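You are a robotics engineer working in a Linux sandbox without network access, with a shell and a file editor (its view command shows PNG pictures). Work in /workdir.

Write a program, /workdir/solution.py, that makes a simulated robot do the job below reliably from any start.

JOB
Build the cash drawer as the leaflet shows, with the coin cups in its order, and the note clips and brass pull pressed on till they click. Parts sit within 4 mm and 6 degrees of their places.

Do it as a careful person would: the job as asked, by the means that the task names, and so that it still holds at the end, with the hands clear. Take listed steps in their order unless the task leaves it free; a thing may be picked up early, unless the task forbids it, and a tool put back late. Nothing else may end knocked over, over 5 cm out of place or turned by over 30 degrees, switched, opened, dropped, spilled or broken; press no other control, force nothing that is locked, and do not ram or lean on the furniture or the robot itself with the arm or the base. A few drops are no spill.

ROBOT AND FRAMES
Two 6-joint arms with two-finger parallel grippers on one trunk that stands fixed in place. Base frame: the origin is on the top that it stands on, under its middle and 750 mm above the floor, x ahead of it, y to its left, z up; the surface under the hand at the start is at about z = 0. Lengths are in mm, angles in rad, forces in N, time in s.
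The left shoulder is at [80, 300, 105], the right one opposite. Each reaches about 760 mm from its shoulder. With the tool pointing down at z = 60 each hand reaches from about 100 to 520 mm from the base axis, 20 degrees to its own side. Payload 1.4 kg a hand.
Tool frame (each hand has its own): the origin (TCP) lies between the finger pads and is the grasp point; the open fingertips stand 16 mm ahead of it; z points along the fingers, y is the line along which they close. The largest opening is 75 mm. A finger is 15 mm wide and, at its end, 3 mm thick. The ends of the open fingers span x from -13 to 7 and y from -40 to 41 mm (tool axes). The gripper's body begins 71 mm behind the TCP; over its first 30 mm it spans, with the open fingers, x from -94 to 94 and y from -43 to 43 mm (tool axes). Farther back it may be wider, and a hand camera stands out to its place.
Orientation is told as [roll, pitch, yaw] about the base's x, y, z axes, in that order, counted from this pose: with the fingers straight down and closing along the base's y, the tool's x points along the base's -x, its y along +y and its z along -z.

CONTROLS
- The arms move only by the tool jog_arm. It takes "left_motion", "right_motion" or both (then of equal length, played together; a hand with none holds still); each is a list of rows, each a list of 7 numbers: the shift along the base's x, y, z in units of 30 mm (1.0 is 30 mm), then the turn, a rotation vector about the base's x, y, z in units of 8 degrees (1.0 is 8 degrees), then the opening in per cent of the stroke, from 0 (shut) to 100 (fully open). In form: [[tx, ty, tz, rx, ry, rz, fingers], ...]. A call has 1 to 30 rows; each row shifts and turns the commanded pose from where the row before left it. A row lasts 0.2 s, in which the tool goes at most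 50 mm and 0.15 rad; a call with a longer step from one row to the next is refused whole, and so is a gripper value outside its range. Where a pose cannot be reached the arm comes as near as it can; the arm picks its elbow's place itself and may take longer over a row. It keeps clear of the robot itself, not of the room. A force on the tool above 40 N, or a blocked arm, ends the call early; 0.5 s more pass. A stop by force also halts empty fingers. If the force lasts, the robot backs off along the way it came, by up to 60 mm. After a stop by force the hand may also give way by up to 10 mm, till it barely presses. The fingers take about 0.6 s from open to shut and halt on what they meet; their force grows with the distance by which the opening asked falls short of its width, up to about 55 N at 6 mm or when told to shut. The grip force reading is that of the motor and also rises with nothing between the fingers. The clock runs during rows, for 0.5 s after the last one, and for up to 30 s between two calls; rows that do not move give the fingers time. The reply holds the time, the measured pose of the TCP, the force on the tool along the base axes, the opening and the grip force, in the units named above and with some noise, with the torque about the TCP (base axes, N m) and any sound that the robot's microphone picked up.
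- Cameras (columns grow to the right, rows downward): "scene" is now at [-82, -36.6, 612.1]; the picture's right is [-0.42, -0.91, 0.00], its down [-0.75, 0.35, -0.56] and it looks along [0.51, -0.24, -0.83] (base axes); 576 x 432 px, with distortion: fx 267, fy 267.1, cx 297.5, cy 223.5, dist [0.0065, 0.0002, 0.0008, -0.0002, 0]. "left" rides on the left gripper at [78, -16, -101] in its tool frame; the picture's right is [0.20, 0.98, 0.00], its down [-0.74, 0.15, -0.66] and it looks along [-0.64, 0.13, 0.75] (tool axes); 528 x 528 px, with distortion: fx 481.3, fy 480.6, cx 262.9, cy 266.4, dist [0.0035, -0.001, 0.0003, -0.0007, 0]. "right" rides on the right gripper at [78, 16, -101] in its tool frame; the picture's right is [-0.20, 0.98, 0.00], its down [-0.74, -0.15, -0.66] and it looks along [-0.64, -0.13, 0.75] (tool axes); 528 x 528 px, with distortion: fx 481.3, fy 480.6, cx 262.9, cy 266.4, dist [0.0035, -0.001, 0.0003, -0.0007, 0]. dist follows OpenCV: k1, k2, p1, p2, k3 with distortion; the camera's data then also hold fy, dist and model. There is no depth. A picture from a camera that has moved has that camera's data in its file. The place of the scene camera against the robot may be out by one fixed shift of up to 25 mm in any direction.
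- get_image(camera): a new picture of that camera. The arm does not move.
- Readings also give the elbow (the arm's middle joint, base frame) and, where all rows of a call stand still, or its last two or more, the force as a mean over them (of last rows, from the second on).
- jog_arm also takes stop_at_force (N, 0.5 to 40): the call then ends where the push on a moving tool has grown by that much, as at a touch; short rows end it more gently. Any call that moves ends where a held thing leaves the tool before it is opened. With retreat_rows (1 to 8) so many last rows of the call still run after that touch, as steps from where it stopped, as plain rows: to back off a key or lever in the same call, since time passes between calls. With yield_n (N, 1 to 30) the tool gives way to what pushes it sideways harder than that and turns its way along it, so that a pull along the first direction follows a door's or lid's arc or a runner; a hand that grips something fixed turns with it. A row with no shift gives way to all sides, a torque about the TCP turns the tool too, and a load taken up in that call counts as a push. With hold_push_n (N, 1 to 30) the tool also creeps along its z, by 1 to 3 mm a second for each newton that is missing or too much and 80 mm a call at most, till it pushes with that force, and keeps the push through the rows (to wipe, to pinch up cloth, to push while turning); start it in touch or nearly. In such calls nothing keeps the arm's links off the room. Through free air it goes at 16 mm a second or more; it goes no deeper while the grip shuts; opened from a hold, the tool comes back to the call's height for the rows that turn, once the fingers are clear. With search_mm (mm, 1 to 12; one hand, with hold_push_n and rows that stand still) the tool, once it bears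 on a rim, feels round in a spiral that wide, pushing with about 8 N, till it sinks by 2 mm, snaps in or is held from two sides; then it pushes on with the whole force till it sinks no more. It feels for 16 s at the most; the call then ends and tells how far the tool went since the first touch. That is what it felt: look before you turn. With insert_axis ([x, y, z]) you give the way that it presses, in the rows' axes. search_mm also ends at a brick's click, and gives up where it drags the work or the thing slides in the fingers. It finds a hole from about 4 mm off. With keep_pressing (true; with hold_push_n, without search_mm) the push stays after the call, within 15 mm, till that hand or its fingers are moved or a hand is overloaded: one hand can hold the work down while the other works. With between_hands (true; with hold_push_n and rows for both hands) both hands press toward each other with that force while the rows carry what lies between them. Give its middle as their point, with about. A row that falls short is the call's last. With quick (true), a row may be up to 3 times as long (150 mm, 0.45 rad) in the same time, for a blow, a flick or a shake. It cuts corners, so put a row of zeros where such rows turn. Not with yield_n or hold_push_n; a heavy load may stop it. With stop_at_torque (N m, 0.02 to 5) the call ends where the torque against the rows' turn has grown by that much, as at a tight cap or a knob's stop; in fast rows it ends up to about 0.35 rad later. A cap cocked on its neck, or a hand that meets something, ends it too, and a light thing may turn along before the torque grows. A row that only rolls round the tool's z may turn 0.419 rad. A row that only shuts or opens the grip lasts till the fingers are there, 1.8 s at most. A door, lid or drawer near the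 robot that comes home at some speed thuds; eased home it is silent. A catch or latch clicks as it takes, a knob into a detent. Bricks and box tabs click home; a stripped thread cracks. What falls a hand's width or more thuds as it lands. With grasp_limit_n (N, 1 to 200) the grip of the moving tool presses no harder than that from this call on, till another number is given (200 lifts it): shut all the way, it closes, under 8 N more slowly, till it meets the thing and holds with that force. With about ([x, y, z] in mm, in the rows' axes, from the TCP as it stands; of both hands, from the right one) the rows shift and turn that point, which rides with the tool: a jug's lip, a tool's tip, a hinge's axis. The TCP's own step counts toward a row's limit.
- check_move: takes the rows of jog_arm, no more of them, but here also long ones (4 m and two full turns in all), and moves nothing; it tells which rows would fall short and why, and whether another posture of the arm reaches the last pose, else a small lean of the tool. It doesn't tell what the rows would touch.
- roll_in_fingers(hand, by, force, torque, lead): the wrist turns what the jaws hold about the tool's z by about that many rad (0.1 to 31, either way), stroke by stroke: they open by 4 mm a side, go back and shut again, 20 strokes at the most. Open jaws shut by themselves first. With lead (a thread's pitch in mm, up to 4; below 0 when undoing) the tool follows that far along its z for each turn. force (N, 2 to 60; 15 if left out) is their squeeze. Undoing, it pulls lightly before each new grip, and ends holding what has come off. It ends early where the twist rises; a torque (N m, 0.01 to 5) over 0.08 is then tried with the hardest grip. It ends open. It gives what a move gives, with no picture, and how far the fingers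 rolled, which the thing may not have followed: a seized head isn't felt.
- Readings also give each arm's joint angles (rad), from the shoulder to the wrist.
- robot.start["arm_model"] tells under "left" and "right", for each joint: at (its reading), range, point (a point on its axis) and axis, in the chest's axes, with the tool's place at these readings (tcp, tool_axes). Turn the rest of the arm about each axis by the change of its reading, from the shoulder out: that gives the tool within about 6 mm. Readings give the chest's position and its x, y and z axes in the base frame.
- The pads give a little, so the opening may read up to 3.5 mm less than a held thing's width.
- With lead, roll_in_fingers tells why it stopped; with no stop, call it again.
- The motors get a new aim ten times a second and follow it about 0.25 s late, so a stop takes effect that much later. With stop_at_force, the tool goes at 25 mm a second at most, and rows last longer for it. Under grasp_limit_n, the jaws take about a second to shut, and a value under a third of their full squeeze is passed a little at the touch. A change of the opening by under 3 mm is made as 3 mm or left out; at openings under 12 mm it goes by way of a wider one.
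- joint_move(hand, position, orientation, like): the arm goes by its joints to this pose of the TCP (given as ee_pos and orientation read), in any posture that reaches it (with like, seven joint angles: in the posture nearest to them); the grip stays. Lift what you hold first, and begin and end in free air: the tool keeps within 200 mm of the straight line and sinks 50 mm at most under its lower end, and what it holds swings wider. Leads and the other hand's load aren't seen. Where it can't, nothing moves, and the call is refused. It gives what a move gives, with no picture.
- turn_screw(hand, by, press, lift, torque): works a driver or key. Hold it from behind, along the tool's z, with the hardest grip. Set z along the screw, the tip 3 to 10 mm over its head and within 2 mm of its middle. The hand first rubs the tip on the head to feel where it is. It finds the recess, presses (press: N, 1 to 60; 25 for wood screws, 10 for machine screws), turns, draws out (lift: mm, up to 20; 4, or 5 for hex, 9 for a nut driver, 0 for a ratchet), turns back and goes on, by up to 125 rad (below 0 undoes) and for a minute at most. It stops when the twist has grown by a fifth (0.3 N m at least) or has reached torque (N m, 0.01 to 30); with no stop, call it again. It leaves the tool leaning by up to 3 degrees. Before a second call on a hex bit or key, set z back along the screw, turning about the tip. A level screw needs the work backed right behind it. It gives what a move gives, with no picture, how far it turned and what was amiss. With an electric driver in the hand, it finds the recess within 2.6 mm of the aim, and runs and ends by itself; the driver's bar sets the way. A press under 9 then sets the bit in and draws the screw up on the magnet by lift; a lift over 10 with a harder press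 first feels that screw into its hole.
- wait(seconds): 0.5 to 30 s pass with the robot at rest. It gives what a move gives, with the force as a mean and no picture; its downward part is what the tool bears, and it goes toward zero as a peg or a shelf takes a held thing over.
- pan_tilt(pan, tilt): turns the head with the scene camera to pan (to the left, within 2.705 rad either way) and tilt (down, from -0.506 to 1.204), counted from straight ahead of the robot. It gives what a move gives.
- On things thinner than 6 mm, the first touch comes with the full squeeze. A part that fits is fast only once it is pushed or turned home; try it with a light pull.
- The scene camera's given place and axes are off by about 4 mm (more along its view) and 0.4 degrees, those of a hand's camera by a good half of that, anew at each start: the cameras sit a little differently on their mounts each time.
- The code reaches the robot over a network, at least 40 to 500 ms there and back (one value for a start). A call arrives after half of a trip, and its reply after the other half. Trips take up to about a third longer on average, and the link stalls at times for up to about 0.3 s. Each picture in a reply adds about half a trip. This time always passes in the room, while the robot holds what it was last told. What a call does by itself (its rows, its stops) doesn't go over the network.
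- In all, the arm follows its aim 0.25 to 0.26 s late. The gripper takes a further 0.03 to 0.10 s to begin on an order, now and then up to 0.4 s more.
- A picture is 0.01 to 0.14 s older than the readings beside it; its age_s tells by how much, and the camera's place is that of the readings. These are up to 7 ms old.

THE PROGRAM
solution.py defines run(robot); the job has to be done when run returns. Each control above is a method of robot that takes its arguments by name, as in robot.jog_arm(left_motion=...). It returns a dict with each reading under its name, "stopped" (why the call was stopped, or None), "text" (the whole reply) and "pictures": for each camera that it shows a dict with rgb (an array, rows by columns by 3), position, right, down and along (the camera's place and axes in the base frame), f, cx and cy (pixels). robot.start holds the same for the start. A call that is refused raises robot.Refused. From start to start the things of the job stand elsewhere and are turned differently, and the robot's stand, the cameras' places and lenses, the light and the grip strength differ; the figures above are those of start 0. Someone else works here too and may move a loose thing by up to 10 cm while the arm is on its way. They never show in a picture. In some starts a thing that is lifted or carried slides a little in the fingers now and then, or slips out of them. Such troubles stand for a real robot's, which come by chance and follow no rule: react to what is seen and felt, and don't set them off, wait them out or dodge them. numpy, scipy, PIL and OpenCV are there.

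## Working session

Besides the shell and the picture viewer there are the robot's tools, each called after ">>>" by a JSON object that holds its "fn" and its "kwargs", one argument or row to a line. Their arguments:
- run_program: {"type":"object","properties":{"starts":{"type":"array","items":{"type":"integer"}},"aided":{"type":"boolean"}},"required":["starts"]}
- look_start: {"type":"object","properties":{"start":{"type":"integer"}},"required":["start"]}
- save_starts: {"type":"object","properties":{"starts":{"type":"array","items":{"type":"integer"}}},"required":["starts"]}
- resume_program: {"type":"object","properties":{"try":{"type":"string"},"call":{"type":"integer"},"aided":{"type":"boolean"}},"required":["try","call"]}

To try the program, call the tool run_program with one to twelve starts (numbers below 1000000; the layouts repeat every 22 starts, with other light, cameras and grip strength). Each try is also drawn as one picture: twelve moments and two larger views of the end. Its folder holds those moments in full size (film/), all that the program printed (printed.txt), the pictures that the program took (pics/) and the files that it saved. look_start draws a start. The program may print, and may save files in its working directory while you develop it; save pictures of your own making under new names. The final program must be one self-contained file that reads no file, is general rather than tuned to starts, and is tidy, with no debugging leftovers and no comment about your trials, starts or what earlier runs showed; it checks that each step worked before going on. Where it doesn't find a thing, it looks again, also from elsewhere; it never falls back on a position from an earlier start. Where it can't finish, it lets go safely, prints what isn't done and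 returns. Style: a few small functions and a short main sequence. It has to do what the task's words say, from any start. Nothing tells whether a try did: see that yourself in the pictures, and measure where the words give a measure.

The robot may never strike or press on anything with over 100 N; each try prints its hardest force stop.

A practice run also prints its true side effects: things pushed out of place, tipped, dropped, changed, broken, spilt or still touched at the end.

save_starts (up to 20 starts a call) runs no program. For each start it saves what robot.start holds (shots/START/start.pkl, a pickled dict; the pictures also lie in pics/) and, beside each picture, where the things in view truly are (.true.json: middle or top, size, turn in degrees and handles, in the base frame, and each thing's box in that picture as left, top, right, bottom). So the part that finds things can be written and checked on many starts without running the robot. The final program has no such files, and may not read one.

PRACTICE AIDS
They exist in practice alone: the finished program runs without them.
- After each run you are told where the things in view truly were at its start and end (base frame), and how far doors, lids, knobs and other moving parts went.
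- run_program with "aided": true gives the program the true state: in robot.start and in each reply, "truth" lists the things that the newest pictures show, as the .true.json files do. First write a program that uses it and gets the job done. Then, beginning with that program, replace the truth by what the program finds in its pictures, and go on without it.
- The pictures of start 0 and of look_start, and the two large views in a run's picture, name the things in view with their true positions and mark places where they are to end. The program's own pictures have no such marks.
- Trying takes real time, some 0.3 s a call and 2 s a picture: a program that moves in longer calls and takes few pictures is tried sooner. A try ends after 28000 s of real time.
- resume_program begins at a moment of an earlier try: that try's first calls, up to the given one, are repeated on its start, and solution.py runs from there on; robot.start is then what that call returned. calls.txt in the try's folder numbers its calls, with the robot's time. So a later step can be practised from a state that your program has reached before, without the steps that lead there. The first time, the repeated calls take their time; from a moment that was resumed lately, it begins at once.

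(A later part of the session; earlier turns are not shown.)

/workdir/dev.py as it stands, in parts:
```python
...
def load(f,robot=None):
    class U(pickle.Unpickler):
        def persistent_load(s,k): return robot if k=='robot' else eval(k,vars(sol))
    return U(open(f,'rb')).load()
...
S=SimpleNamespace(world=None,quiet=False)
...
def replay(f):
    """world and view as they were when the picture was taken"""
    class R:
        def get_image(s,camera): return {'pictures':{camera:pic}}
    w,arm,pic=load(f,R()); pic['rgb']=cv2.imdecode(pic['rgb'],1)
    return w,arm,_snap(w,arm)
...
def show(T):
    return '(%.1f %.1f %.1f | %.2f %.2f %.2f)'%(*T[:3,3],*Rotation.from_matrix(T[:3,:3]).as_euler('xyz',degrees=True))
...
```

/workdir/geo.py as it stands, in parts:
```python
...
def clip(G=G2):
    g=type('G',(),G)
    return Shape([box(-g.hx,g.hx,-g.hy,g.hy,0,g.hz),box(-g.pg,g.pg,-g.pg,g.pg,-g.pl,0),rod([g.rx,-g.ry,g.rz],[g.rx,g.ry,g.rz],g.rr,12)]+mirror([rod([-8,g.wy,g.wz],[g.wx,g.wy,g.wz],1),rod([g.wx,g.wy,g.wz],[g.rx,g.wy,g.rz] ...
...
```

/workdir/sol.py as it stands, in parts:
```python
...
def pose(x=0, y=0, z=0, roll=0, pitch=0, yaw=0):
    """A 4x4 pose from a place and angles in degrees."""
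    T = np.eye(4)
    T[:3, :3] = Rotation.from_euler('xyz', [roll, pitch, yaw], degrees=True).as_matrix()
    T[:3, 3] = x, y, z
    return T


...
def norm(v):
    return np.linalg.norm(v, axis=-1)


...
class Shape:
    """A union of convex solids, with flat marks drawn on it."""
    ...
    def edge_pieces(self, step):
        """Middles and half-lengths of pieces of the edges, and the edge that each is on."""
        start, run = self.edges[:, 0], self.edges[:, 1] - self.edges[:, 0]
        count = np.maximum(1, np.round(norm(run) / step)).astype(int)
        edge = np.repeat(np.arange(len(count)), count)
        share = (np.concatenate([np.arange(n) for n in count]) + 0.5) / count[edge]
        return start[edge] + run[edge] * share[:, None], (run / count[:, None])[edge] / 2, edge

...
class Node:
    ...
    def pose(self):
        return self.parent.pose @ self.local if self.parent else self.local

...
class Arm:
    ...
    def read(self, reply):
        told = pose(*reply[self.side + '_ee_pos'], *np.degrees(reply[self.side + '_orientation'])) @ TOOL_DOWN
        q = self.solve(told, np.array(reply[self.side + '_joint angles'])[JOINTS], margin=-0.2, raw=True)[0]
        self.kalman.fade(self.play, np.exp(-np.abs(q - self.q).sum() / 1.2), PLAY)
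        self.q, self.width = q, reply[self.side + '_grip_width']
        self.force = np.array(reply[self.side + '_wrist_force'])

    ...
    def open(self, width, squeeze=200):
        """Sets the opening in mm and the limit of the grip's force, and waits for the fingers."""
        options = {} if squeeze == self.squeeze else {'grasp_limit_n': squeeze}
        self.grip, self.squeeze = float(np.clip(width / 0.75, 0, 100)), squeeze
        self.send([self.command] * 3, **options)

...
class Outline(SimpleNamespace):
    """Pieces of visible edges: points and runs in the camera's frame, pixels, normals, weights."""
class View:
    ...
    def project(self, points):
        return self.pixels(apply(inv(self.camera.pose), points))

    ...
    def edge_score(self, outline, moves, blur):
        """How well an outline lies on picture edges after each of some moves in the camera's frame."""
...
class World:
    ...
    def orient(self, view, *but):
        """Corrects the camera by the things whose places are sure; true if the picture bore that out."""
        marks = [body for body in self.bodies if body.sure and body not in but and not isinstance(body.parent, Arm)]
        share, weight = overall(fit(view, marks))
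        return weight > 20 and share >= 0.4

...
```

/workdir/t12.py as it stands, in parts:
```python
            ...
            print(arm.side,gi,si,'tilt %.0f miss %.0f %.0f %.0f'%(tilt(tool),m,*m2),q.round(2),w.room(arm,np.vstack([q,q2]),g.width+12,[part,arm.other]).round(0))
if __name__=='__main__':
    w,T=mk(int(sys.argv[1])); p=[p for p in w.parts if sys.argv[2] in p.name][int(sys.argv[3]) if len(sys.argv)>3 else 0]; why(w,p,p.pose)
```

```bash
cd /workdir && rm -f hook.py && for d in runs/03[0-8]_* runs/02[5-9]_*; do [ -f $d/log.txt ] || continue; n=$(grep -c "^LEG" $d/log.txt); echo "$d legs=$n $(grep -h '^[a-z ]*: .*\(left the tool\|slipped\|slid\)' $d/log.txt | cut -d: -f1 | tr '\n' ',')"; done; cat drop_hook.py | head -3; cat ms.py z.py
```

```text
runs/030_start1 legs=0 
runs/030_start11 legs=0 
runs/030_start14 legs=0 
runs/030_start18 legs=28 
runs/030_start2 legs=0 
runs/030_start3 legs=0 
runs/030_start6 legs=5 
runs/030_start8 legs=16 
runs/031_start5 legs=0 
runs/032_start5 legs=0 
runs/033_start18 legs=0 
runs/034_start18 legs=0 
runs/035_start23 legs=21 
runs/035_start24 legs=22 
runs/035_start25 legs=23 
runs/035_start28 legs=16 
runs/035_start30 legs=16 
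runs/035_start33 legs=16 
runs/035_start34 legs=4 
runs/035_start36 legs=23 
runs/035_start4 legs=18 
runs/035_start40 legs=5 divider,
runs/036_start3 legs=0 
runs/037_start3 legs=0 
runs/038_start25 legs=20 oak front,
runs/038_start44 legs=19 
runs/038_start51 legs=17 
runs/038_start53 legs=17 brass pull,
runs/038_start54 legs=21 
runs/038_start57 legs=19 
runs/038_start59 legs=19 
runs/038_start60 legs=19 
runs/038_start61 legs=21 
runs/038_start63 legs=17 
runs/038_start64 legs=19 
runs/026_start1 legs=0 
runs/026_start13 legs=0 
runs/026_start6 legs=0 
runs/026_start7 legs=0 
runs/026_start8 legs=0 
runs/027_start0 legs=0 
runs/027_start3 legs=0 
runs/027_start5 legs=0 
runs/027_start6 legs=0 
runs/028_start5 legs=0 
runs/029_start3 legs=4 
runs/029_start5 legs=17 
START=int(os.getcwd().split('start')[1]); D=SimpleNamespace(armed=False,done=False,rnd=np.random.default_rng(START))
def target(w): return w.boards[START%5]
_pick=sol.pick
import sys,cv2,numpy as np
run=sys.argv[1]; ns=sys.argv[2:]; ims=[]
for n in ns:
    im=cv2.imread('runs/%s/o%04d.jpg'%(run,int(n)))
    if im is None: print('no',n); continue
    im=cv2.copyMakeBorder(im,0,528-im.shape[0],0,576-im.shape[1],0); cv2.putText(im,n,(3,16),0,.6,(0,255,255),2); ims.append(im)
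c=min(3,len(ims)); ims+=[ims[0]*0]*(-len(ims)%c)
cv2.imwrite('tmp/a.png',cv2.vconcat([cv2.hconcat(ims[i:i+c]) for i in range(0,len(ims),c)]))
# zoomed raw | overlay of a saved view: z.py RUN n x0 y0 size [n x0 y0 size ...]
from dev import *
S.quiet=2
run=sys.argv[1]; a=list(map(int,sys.argv[2:])); cols=[]
for n,x,y,s in zip(*[iter(a)]*4):
    w,arm,v=replay('runs/%s/v%04d.pkl'%(run,n)); k=max(1,round(560/s))
    w.orient(v)
    raw=cv2.resize(v.rgb,None,fx=k,fy=k,interpolation=cv2.INTER_CUBIC)[::-1,::-1]; v.open[:]=1; ov=overlay(v,scale=k)
    cols.append(cv2.vconcat([cv2.resize(np.ascontiguousarray(im[y*k:(y+s)*k,x*k:(x+s)*k]),(500,500)) for im in (raw,ov)]))
cv2.imwrite('tmp/a.png',cv2.hconcat(cols)[...,::-1])
```

```bash
cd /workdir && for s in 0 5 30 1 6 2 3 7 12 13 4; do echo "== $s"; grep -h "^DROPPED\|^VIEW\|^TRUTH" runs/041_start$s/log.txt | cut -c1-330 | head -4 ; grep -h "^VIEW" runs/041_start$s/log.txt | tr '\n' ' '; echo; done; cat x20.py x21.py
```

```text
== 0
DROPPED back board row 11 of 21 (460.9 -325.1 143.3 | 0.29 -2.04 -0.11) width 0.0
VIEW last 130
VIEW head 134
TRUTH [{'name': 'grooved back board', 'centre': [489.0, -376.0, 16.0], 'size': [278.0, 12.0, 52.0], 'yaw': -94.0, 'tilt': 90, 'foot_top_z': [0.0, 32.0]}]
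VIEW last 130 VIEW head 134 VIEW 136 VIEW 138 VIEW 140 VIEW 142 
== 5
DROPPED back board row 9 of 18 (453.2 -332.8 140.7 | -0.41 -6.00 -0.39) width 0.0
VIEW last 125
VIEW head 129
TRUTH [{'name': 'grooved back board', 'centre': [502.0, -398.0, 23.0], 'size': [278.0, 12.0, 52.0], 'yaw': -86.0, 'tilt': 40, 'foot_top_z': [-1.0, 47.0]}]
VIEW last 125 VIEW head 129 VIEW 131 VIEW 133 VIEW 135 VIEW 138 
== 30
DROPPED back board row 2 of 19 (389.1 -496.6 135.2 | -2.46 -3.62 -1.16) width 0.0
VIEW last 148
VIEW head 152
TRUTH [{'name': 'grooved back board', 'centre': [362.0, -517.0, 35.0], 'size': [278.0, 12.0, 52.0], 'yaw': -90.0, 'tilt': 56, 'foot_top_z': [16.0, 55.0]}]
VIEW last 148 VIEW head 152 VIEW 154 VIEW 156 VIEW 158 VIEW 160 
== 1
DROPPED cross rail row 6 of 22 (376.1 -450.5 107.5 | 0.46 -3.70 -0.02) width 0.0
VIEW last 256
VIEW head 260
TRUTH [{'name': 'notched cross rail', 'centre': [382.0, -511.0, 20.0], 'size': [278.0, 6.0, 34.0], 'yaw': -88.0, 'tilt': 90, 'foot_top_z': [17.0, 23.0]}]
VIEW last 256 VIEW head 260 VIEW 262 VIEW 264 VIEW 266 VIEW 268 
== 6
DROPPED cross rail row 6 of 21 (373.5 -352.5 96.7 | 0.58 0.25 -0.00) width 0.0
VIEW last 182
VIEW head 186
TRUTH [{'name': 'notched cross rail', 'centre': [366.0, -425.0, 34.0], 'size': [278.0, 6.0, 34.0], 'yaw': -91.0, 'tilt': 0, 'foot_top_z': [17.0, 51.0]}]
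VIEW last 182 VIEW head 186 VIEW 188 VIEW 190 VIEW 192 VIEW 194 
== 2
DROPPED divider row 11 of 24 (354.5 -318.0 135.8 | 1.01 -0.55 -44.14) width 0.0
VIEW last 225
VIEW head 229
TRUTH [{'name': 'drawer divider', 'centre': [313.0, -388.0, 39.0], 'size': [193.0, 6.0, 46.0], 'yaw': -61.0, 'tilt': 96, 'foot_top_z': [6.0, 71.0]}]
VIEW last 225 VIEW head 229 VIEW 231 VIEW 233 VIEW 235 VIEW 237 
== 3
DROPPED divider row 10 of 19 (340.8 -196.2 119.9 | -0.45 1.14 -34.04) width 0.0
VIEW last 266
VIEW head 270
TRUTH [{'name': 'drawer divider', 'centre': [332.0, -223.0, 11.0], 'size': [193.0, 6.0, 46.0], 'yaw': -23.0, 'tilt': 108, 'foot_top_z': [-4.0, 25.0]}]
VIEW last 266 VIEW head 270 VIEW 272 VIEW 274 VIEW 276 VIEW 278 
== 7
DROPPED divider row 12 of 23 (382.7 -38.8 126.1 | 0.42 1.38 -36.21) width 0.0
VIEW last 236
VIEW head 240
TRUTH [{'name': 'drawer divider', 'centre': [389.0, -23.0, 51.0], 'size': [193.0, 6.0, 46.0], 'yaw': -65.0, 'tilt': 99, 'foot_top_z': [6.0, 95.0]}]
VIEW last 236 VIEW head 240 VIEW 242 VIEW 244 VIEW 246 VIEW 248 
== 12
DROPPED divider row 8 of 21 (387.1 -444.7 118.1 | 0.24 -0.40 -53.99) width 0.0
VIEW last 211
VIEW head 215
TRUTH [{'name': 'drawer divider', 'centre': [345.0, -519.0, 20.0], 'size': [193.0, 6.0, 46.0], 'yaw': -81.0, 'tilt': 90, 'foot_top_z': [16.0, 24.0]}]
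VIEW last 211 VIEW head 215 VIEW 217 VIEW 219 VIEW 221 VIEW 223 
== 13
DROPPED divider row 11 of 20 (347.1 -394.0 141.0 | 0.35 -1.25 -27.23) width 0.0
VIEW last 234
VIEW head 238
TRUTH [{'name': 'drawer divider', 'centre': [350.0, -433.0, 51.0], 'size': [193.0, 6.0, 46.0], 'yaw': -56.0, 'tilt': 75, 'foot_top_z': [-1.0, 102.0]}]
VIEW last 234 VIEW head 238 VIEW 240 VIEW 242 VIEW 244 VIEW 246 
== 4
DROPPED oak front row 9 of 21 (390.4 -161.0 124.4 | -1.12 -1.69 0.14) width 17.4
VIEW last 299
VIEW head 304
TRUTH [{'name': 'oak drawer front', 'centre': [260.0, -87.0, 89.0], 'size': [316.0, 18.0, 70.0], 'yaw': -89.0, 'tilt': 6, 'foot_top_z': [39.0, 139.0]}]
VIEW last 299 VIEW head 304 VIEW 306 VIEW 308 VIEW 311 VIEW 313 
from dev import *
S.quiet=2
w0,_,a=replay('runs/035_start40/v0367.pkl'); w1,_,b=replay('runs/035_start40/v0411.pkl')
d=norm(cv2.GaussianBlur(a.colour-b.colour,(0,0),.7))
D=np.clip(d*1500,0,255).astype(np.uint8)[...,None].repeat(3,2); D[(a.open*b.open)==0]=[90,0,0]
im=cv2.hconcat([cv2.resize(x,None,fx=1.15,fy=1.15,interpolation=cv2.INTER_CUBIC) for x in (a.rgb,b.rgb,D)])
z=cv2.hconcat([cv2.resize(x[120:320,376:576],(662,662),interpolation=cv2.INTER_CUBIC) for x in (a.rgb,b.rgb,D)])
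cv2.imwrite('tmp/a.png',cv2.vconcat([im,z])[...,::-1]); print(np.percentile(d,[50,90,99]), a.camera.pose-b.camera.pose)
from dev import *
S.quiet=2
ims=[]
for n in (393,395,397):
    w,_,v=replay('runs/035_start40/v%04d.pkl'%n); p=w.boards[3]; p.known=False; w.orient(v,p)
    L=likeness(w,v,p); D=((L+1)*127).clip(0,255).astype(np.uint8)[...,None].repeat(3,2)
    for u in blobs(w,v,p,np.array([272,-560,45]),80)[:3]: cv2.circle(D,tuple(map(int,u)),6,(255,0,0),2)
    ims.append(cv2.vconcat([v.rgb[::-1,::-1],D[::-1,::-1]]))
cv2.imwrite('tmp/a.png',cv2.hconcat(ims)[...,::-1])
```

```bash
cd /workdir && cat > dd.py <<'E'
from dev import *
import re
S.quiet=2
CASES=[0,5,30,1,6,2,3,7,12,13,4]
def views(s):
    t=open('runs/041_start%d/log.txt'%s).read()
    return [int(x) for x in re.findall(r'^VIEW \D*(\d+)',t,re.M)]
def truth(s):
    t=open('runs/041_start%d/log.txt'%s).read()
    return eval(re.findall(r'^TRUTH (.*)',t,re.M)[0])[0]
def get(s,k): return replay('runs/041_start%d/v%04d.pkl'%(s,views(s)[k]))
def before(s): return load('runs/041_start%d/drop.pkl'%s)
E
cat > x22.py <<'E'
from dd import *
rows=[]
for s in map(int,sys.argv[1:]):
    ims=[]
    w,_,h=get(s,1); c=h.project(np.array([truth(s)['centre']]))[0].astype(int)
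    x,y=np.clip(c-70,0,[576-140,432-140])
    ims.append(cv2.resize(h.rgb[y:y+140,x:x+140],(400,400),interpolation=cv2.INTER_CUBIC))
    for k in 0,2,3,4:
        w,_,v=get(s,k); ims.append(cv2.resize(np.ascontiguousarray(v.rgb[::-1,::-1]),(400,400),interpolation=cv2.INTER_AREA))
    cv2.putText(ims[0],str(s),(3,20),0,.7,(255,0,0),2)
    rows.append(cv2.hconcat(ims))
cv2.imwrite('tmp/a.png',cv2.vconcat(rows)[...,::-1])
E
python x22.py 0 5 30 1
```

```text
(no output)
```

View /workdir/tmp/a.png

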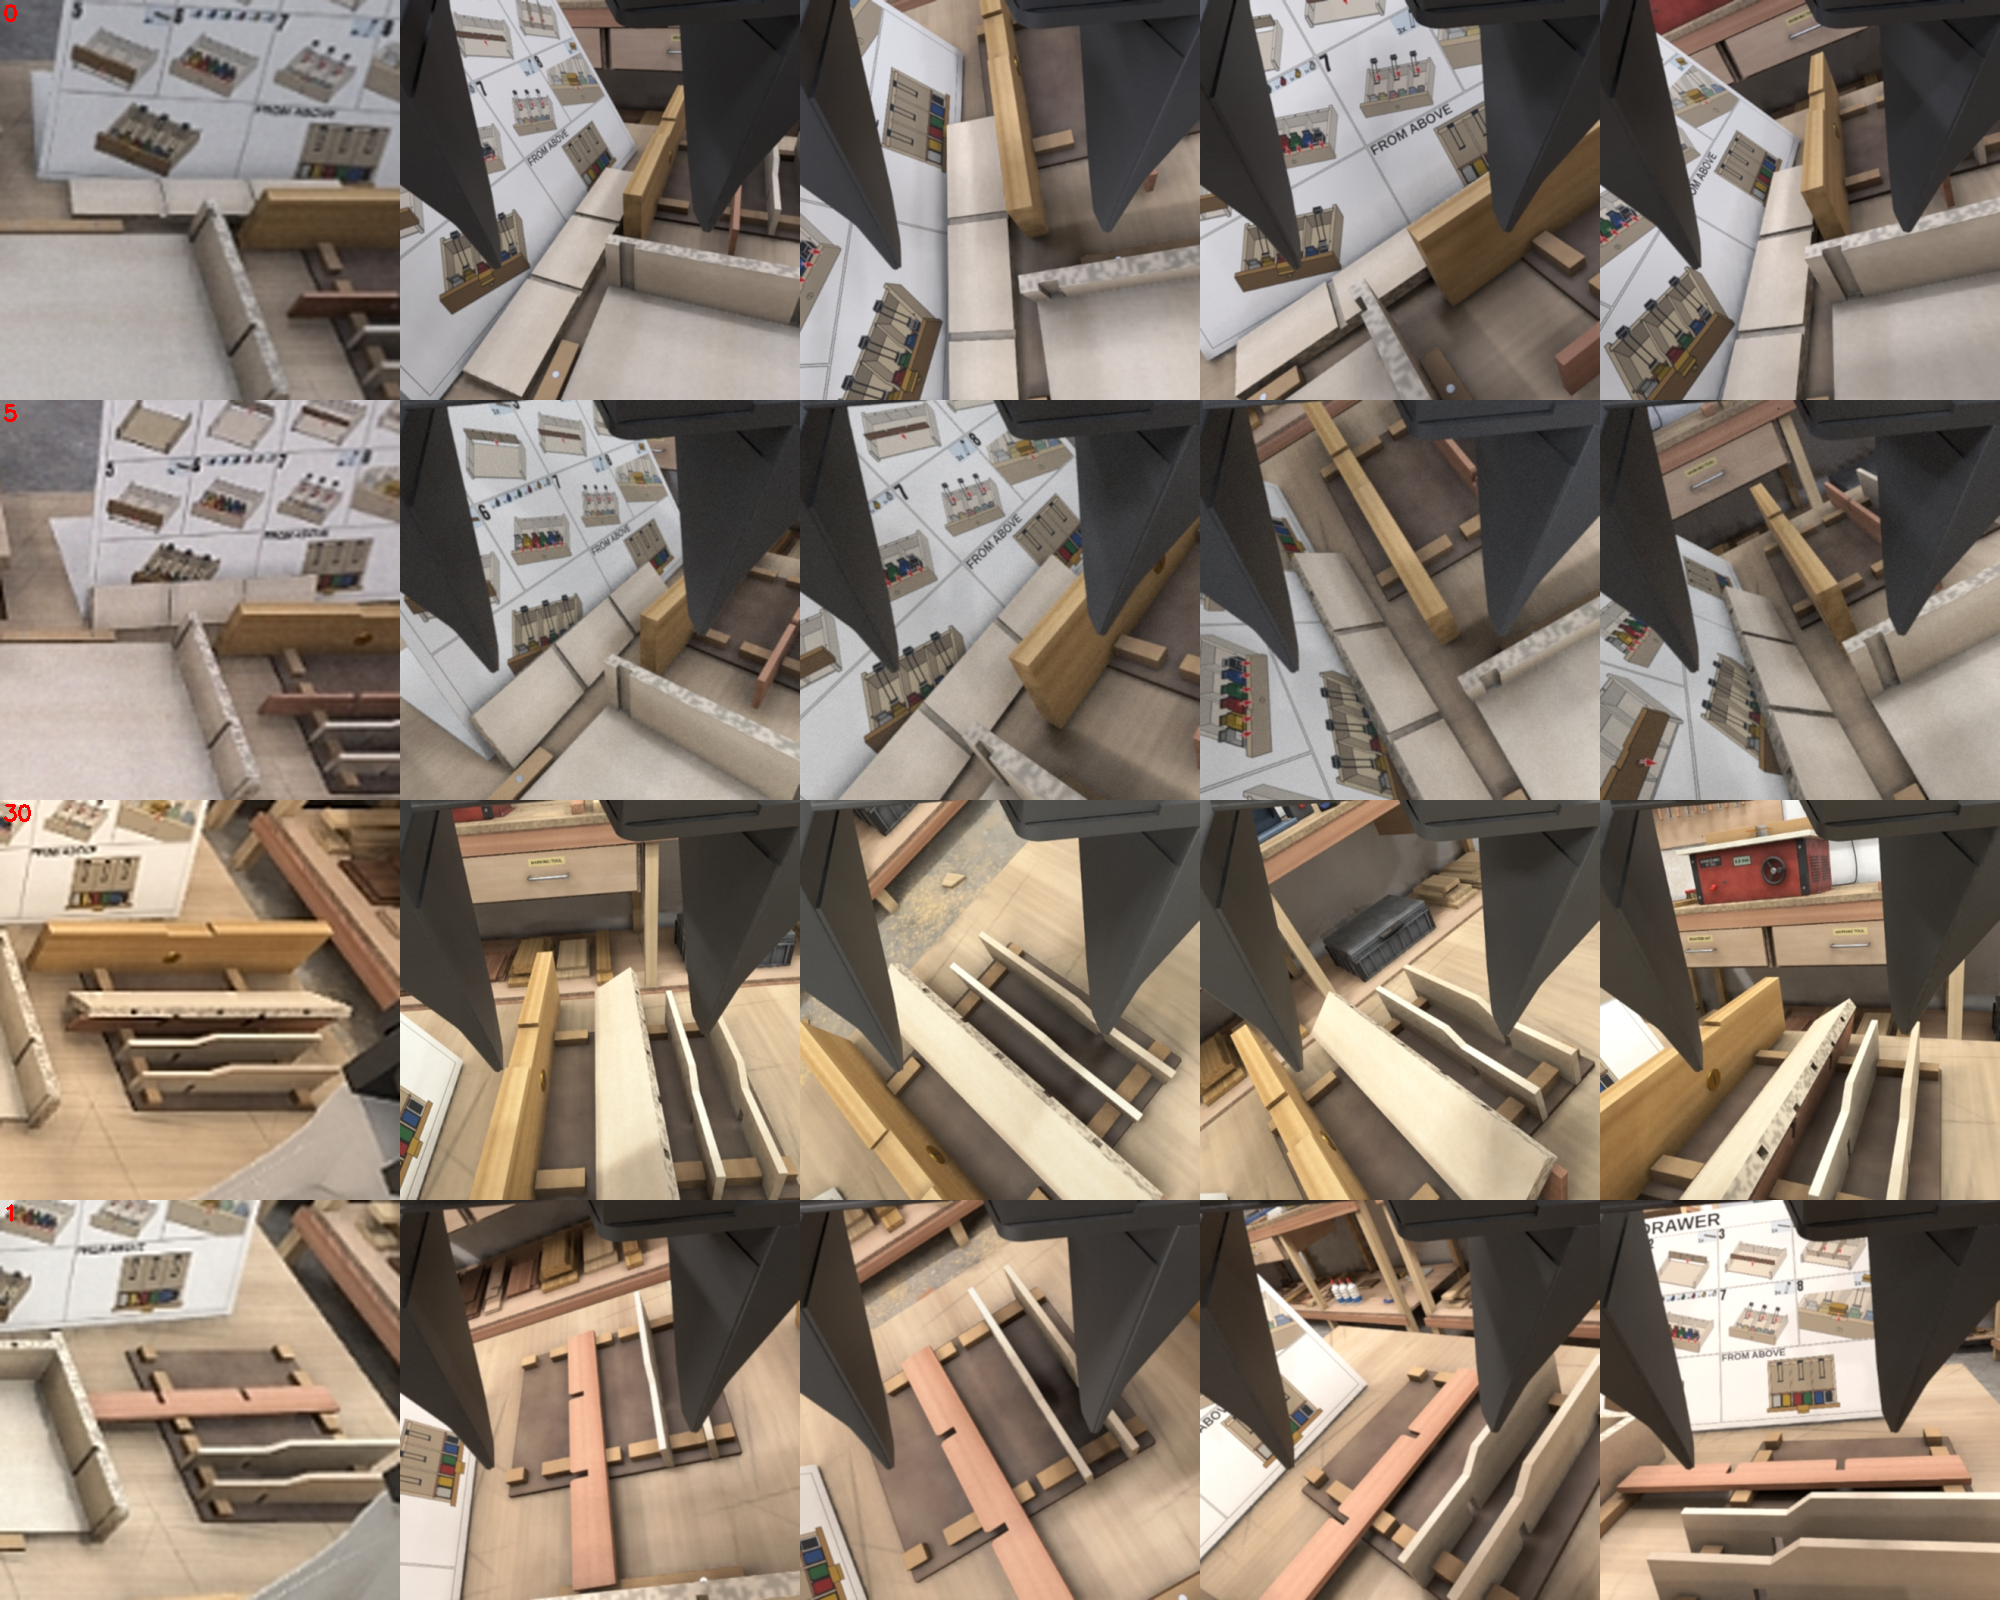

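```bash
cd /workdir && python x22.py 2 3 7 13 && cp tmp/a.png tmp/b.png && python x22.py 6 12 4
```

```text
(no output)
```

View /workdir/tmp/b.png

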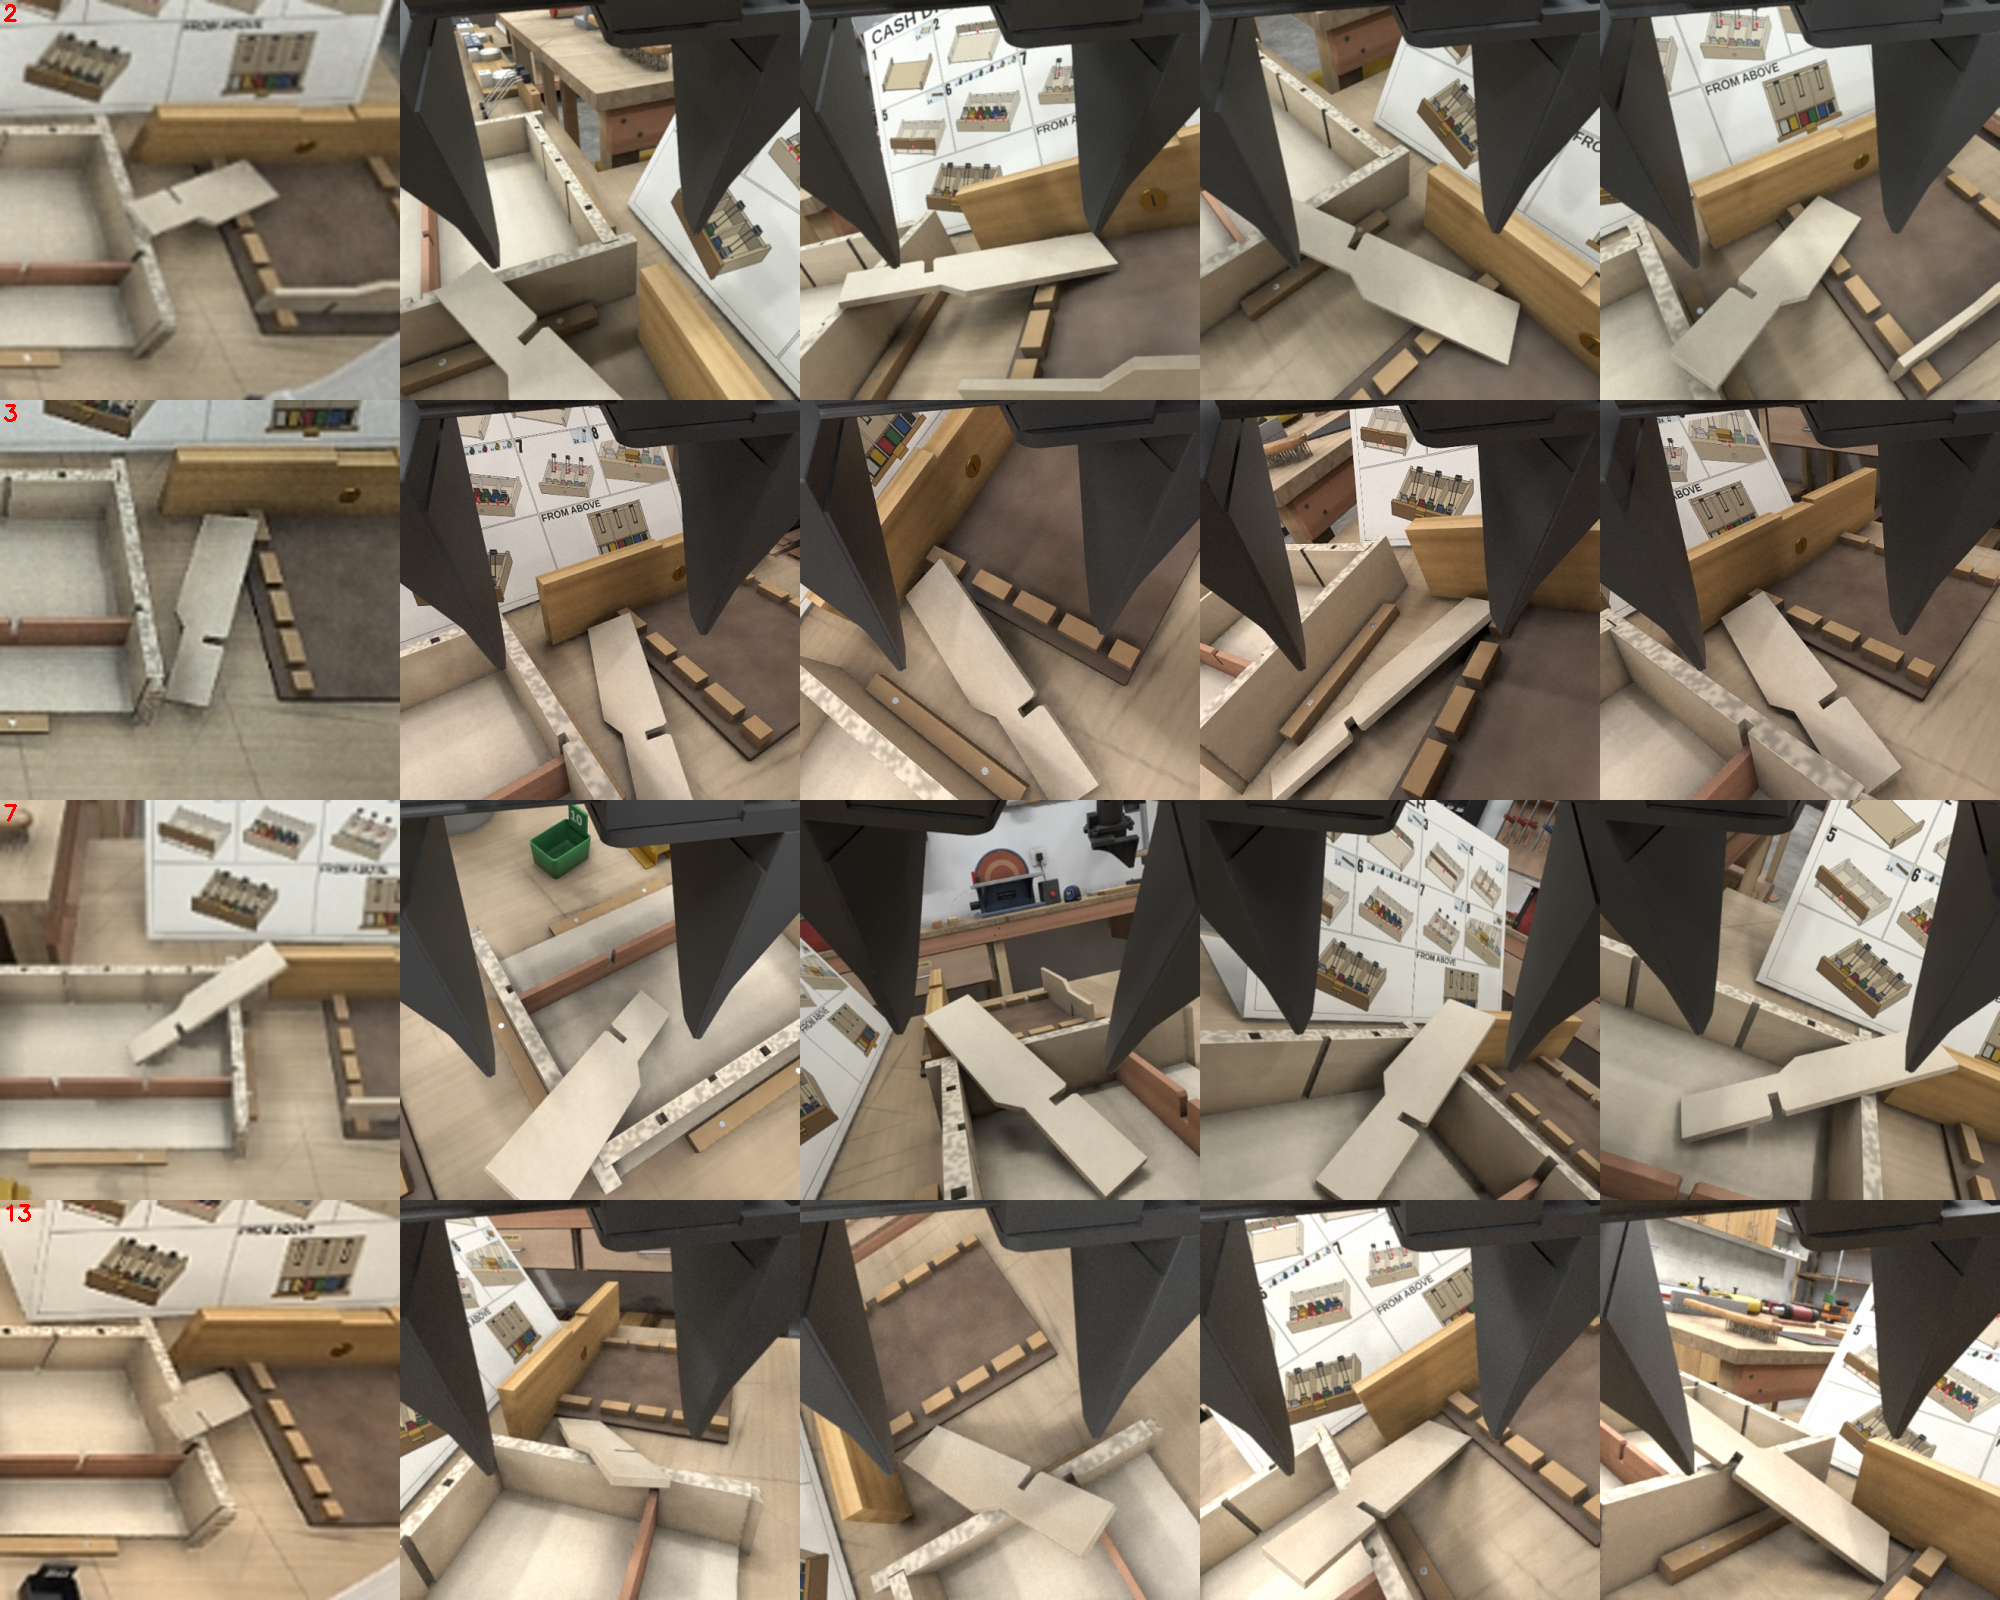

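View /workdir/tmp/a.png

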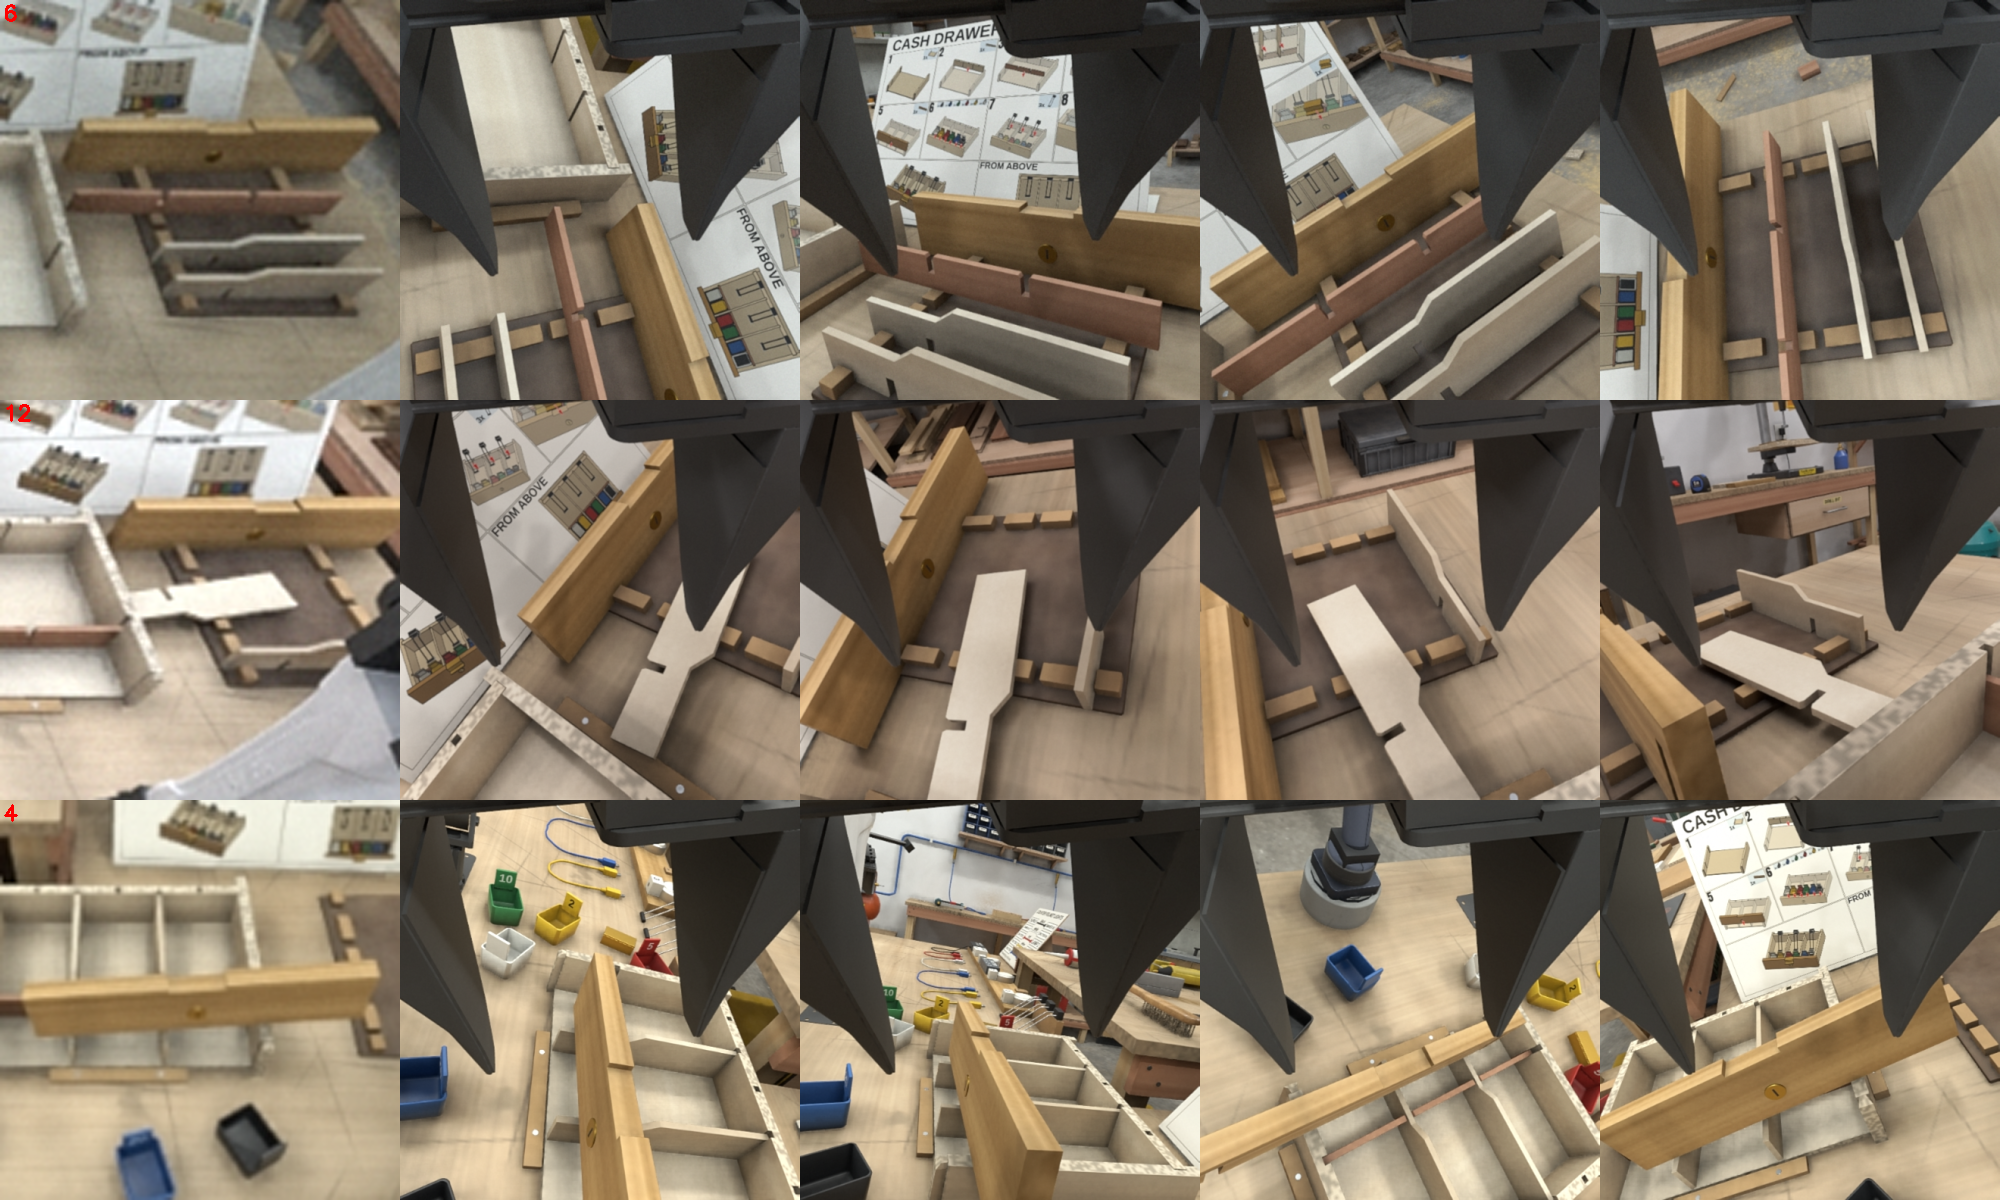

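```bash
cd /workdir && cat > x23.py <<'E'
from dd import *
def prep(w,v,p):
    p.known=False
    w.orient(v,p)
    o=v.outline([b for b in w.bodies if b.known and b is not p])
    ends=np.rint(np.stack([o.pixels-o.along,o.pixels+o.along],1)).astype(np.int32)
    cv2.polylines(v.open,list(ends),False,0,5 if v.size[0]==v.size[1] else 2)
    v.maps={}
    return v,inv(v.camera.pose)
def tumbled(views,part,last,first=100000,seed=0,use=1):
    size=np.ptp(part.shape.corners,axis=0); along=pose(yaw=90*(size[0]<size[1]))
    half=np.sort(size)[[2,0,1]]/2
    points,runs,_=Shape([box(*np.outer(half,[-1,1]).ravel())]).edge_pieces(30)
    keep=norm(runs)>10
    outline=Outline(points=points[keep],runs=runs[keep],weight=np.ones(keep.sum()))
    T=last@along; start=np.r_[T[:2,3],30,0,0,np.degrees(np.arctan2(T[1,0],T[0,0]))]
    def poses(s):
        v=start+s*[50,50,18,90,11,22]
        T=np.tile(np.eye(4),(len(s),1,1)); T[:,:3,3]=v[:,:3]; T[:,:3,:3]=Rotation.from_euler('xyz',v[:,3:],degrees=True).as_matrix()
        return T
    def score(s,blur):
        T=poses(s)
        return sum(v.edge_score(outline,C@T,blur if v.size[0]==v.size[1] else max(1,blur//3)) for v,C in views)-0.1*(s[:,[0,1,2,4,5]]**2).sum(1)
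    random=np.random.default_rng(seed); samples=random.normal(size=(first,6)); step=.3; keep=300
    for blur in (10,10,10,6,6,4,4,2,2,2):
        best=samples[np.argsort(-score(samples,blur))[:keep]]
        jumps=random.normal(size=(keep,40,6))*random.uniform(.2,1.3,(keep,40,1))*step
        samples,step=np.r_[best,(best[:,None]+jumps).reshape(-1,6)],step*.75
    sc=score(samples,2); k=sc.argmax()
    return poses(samples[[k]])[0]@inv(along),sc[k]
if __name__=='__main__':
  for s in list(map(int,sys.argv[2:])) or CASES:
    views=[]
    for k in map(int,sys.argv[1]):
        w,a,v=get(s,k); p=w.boards[s%5]
        if k==0: last=p.pose
        views.append(prep(w,v,p))
    t=truth(s)
    for seed in 0,1:
        t0=time.time(); T,sc=tumbled(views,p,last,seed=seed)
        print(s,p.name,'%.1f'%sc,show(T),'err',T[:3,3]-t['centre'],'tilt %d/%d'%(np.degrees(np.arccos(T[2,2])),t['tilt']),'%.0fs'%(time.time()-t0),flush=True)
E
python x23.py 0123
```

```text
0 back board 38.1 (493.1 -377.1 23.5 | -155.76 -75.67 150.36) err [ 4.05 -1.07  7.47] tilt 103/90 3s
0 back board 38.3 (495.5 -372.9 18.8 | -171.72 -76.41 168.24) err [6.49 3.13 2.75] tilt 103/90 1s
5 back board 58.6 (498.7 -408.4 26.4 | 1.22 50.72 5.43) err [ -3.34 -10.37   3.44] tilt 50/40 2s
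5 back board 58.6 (498.1 -408.1 27.1 | 1.09 51.42 5.42) err [ -3.86 -10.1    4.1 ] tilt 51/40 2s
30 back board 59.0 (357.7 -545.7 30.9 | 150.58 82.92 150.41) err [ -4.31 -28.71  -4.05] tilt 96/56 2s
30 back board 59.0 (357.4 -549.6 27.5 | 154.39 83.48 154.08) err [ -4.59 -32.6   -7.46] tilt 95/56 1s
1 cross rail 66.4 (382.2 -512.9 20.5 | -9.00 85.62 -7.00) err [ 0.18 -1.91  0.46] tilt 85/90 2s
1 cross rail 66.5 (381.5 -511.5 21.5 | 1.68 79.81 3.88) err [-0.46 -0.49  1.51] tilt 79/90 1s
6 cross rail 46.4 (366.7 -423.6 32.0 | 0.07 -1.06 -0.11) err [ 0.72  1.4  -2.03] tilt 1/0 2s
6 cross rail 46.3 (366.6 -423.3 31.9 | 179.60 -0.14 -179.91) err [ 0.64  1.68 -2.08] tilt 179/0 1s
2 divider 33.4 (313.8 -392.3 41.2 | -75.73 15.30 -61.92) err [ 0.85 -4.25  2.23] tilt 76/96 2s
2 divider 33.3 (313.9 -391.2 40.7 | -77.11 15.77 -60.76) err [ 0.88 -3.24  1.72] tilt 77/96 1s
3 divider 45.7 (330.4 -226.2 11.0 | -107.38 -2.56 -23.06) err [-1.56 -3.22 -0.03] tilt 107/108 2s
3 divider 46.0 (331.0 -226.4 10.4 | -107.38 -2.48 -23.18) err [-0.98 -3.38 -0.64] tilt 107/108 1s
7 divider 40.1 (390.2 -24.1 52.4 | 78.09 -24.42 -65.24) err [ 1.17 -1.11  1.4 ] tilt 79/99 2s
7 divider 40.1 (390.2 -24.3 52.3 | 79.40 -24.25 -65.37) err [ 1.16 -1.26  1.27] tilt 80/99 1s
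12 divider 42.0 (348.6 -523.8 23.7 | 91.44 1.59 -81.24) err [ 3.58 -4.77  3.74] tilt 91/90 2s
12 divider 41.4 (350.7 -517.9 14.8 | -81.40 -6.16 -83.88) err [ 5.7   1.09 -5.19] tilt 81/90 1s
13 divider 41.2 (349.0 -433.7 50.4 | -75.22 26.71 -55.90) err [-1.   -0.66 -0.55] tilt 76/75 2s
13 divider 41.7 (348.6 -433.2 51.0 | -75.44 26.74 -55.91) err [-1.4  -0.21 -0.  ] tilt 77/75 1s
4 oak front 42.0 (297.3 -69.4 31.5 | -18.42 71.62 -16.96) err [ 37.34  17.55 -57.51] tilt 72/6 3s
4 oak front 42.1 (297.4 -69.3 32.0 | -163.14 -70.52 164.77) err [ 37.36  17.69 -57.02] tilt 108/6 2s
```

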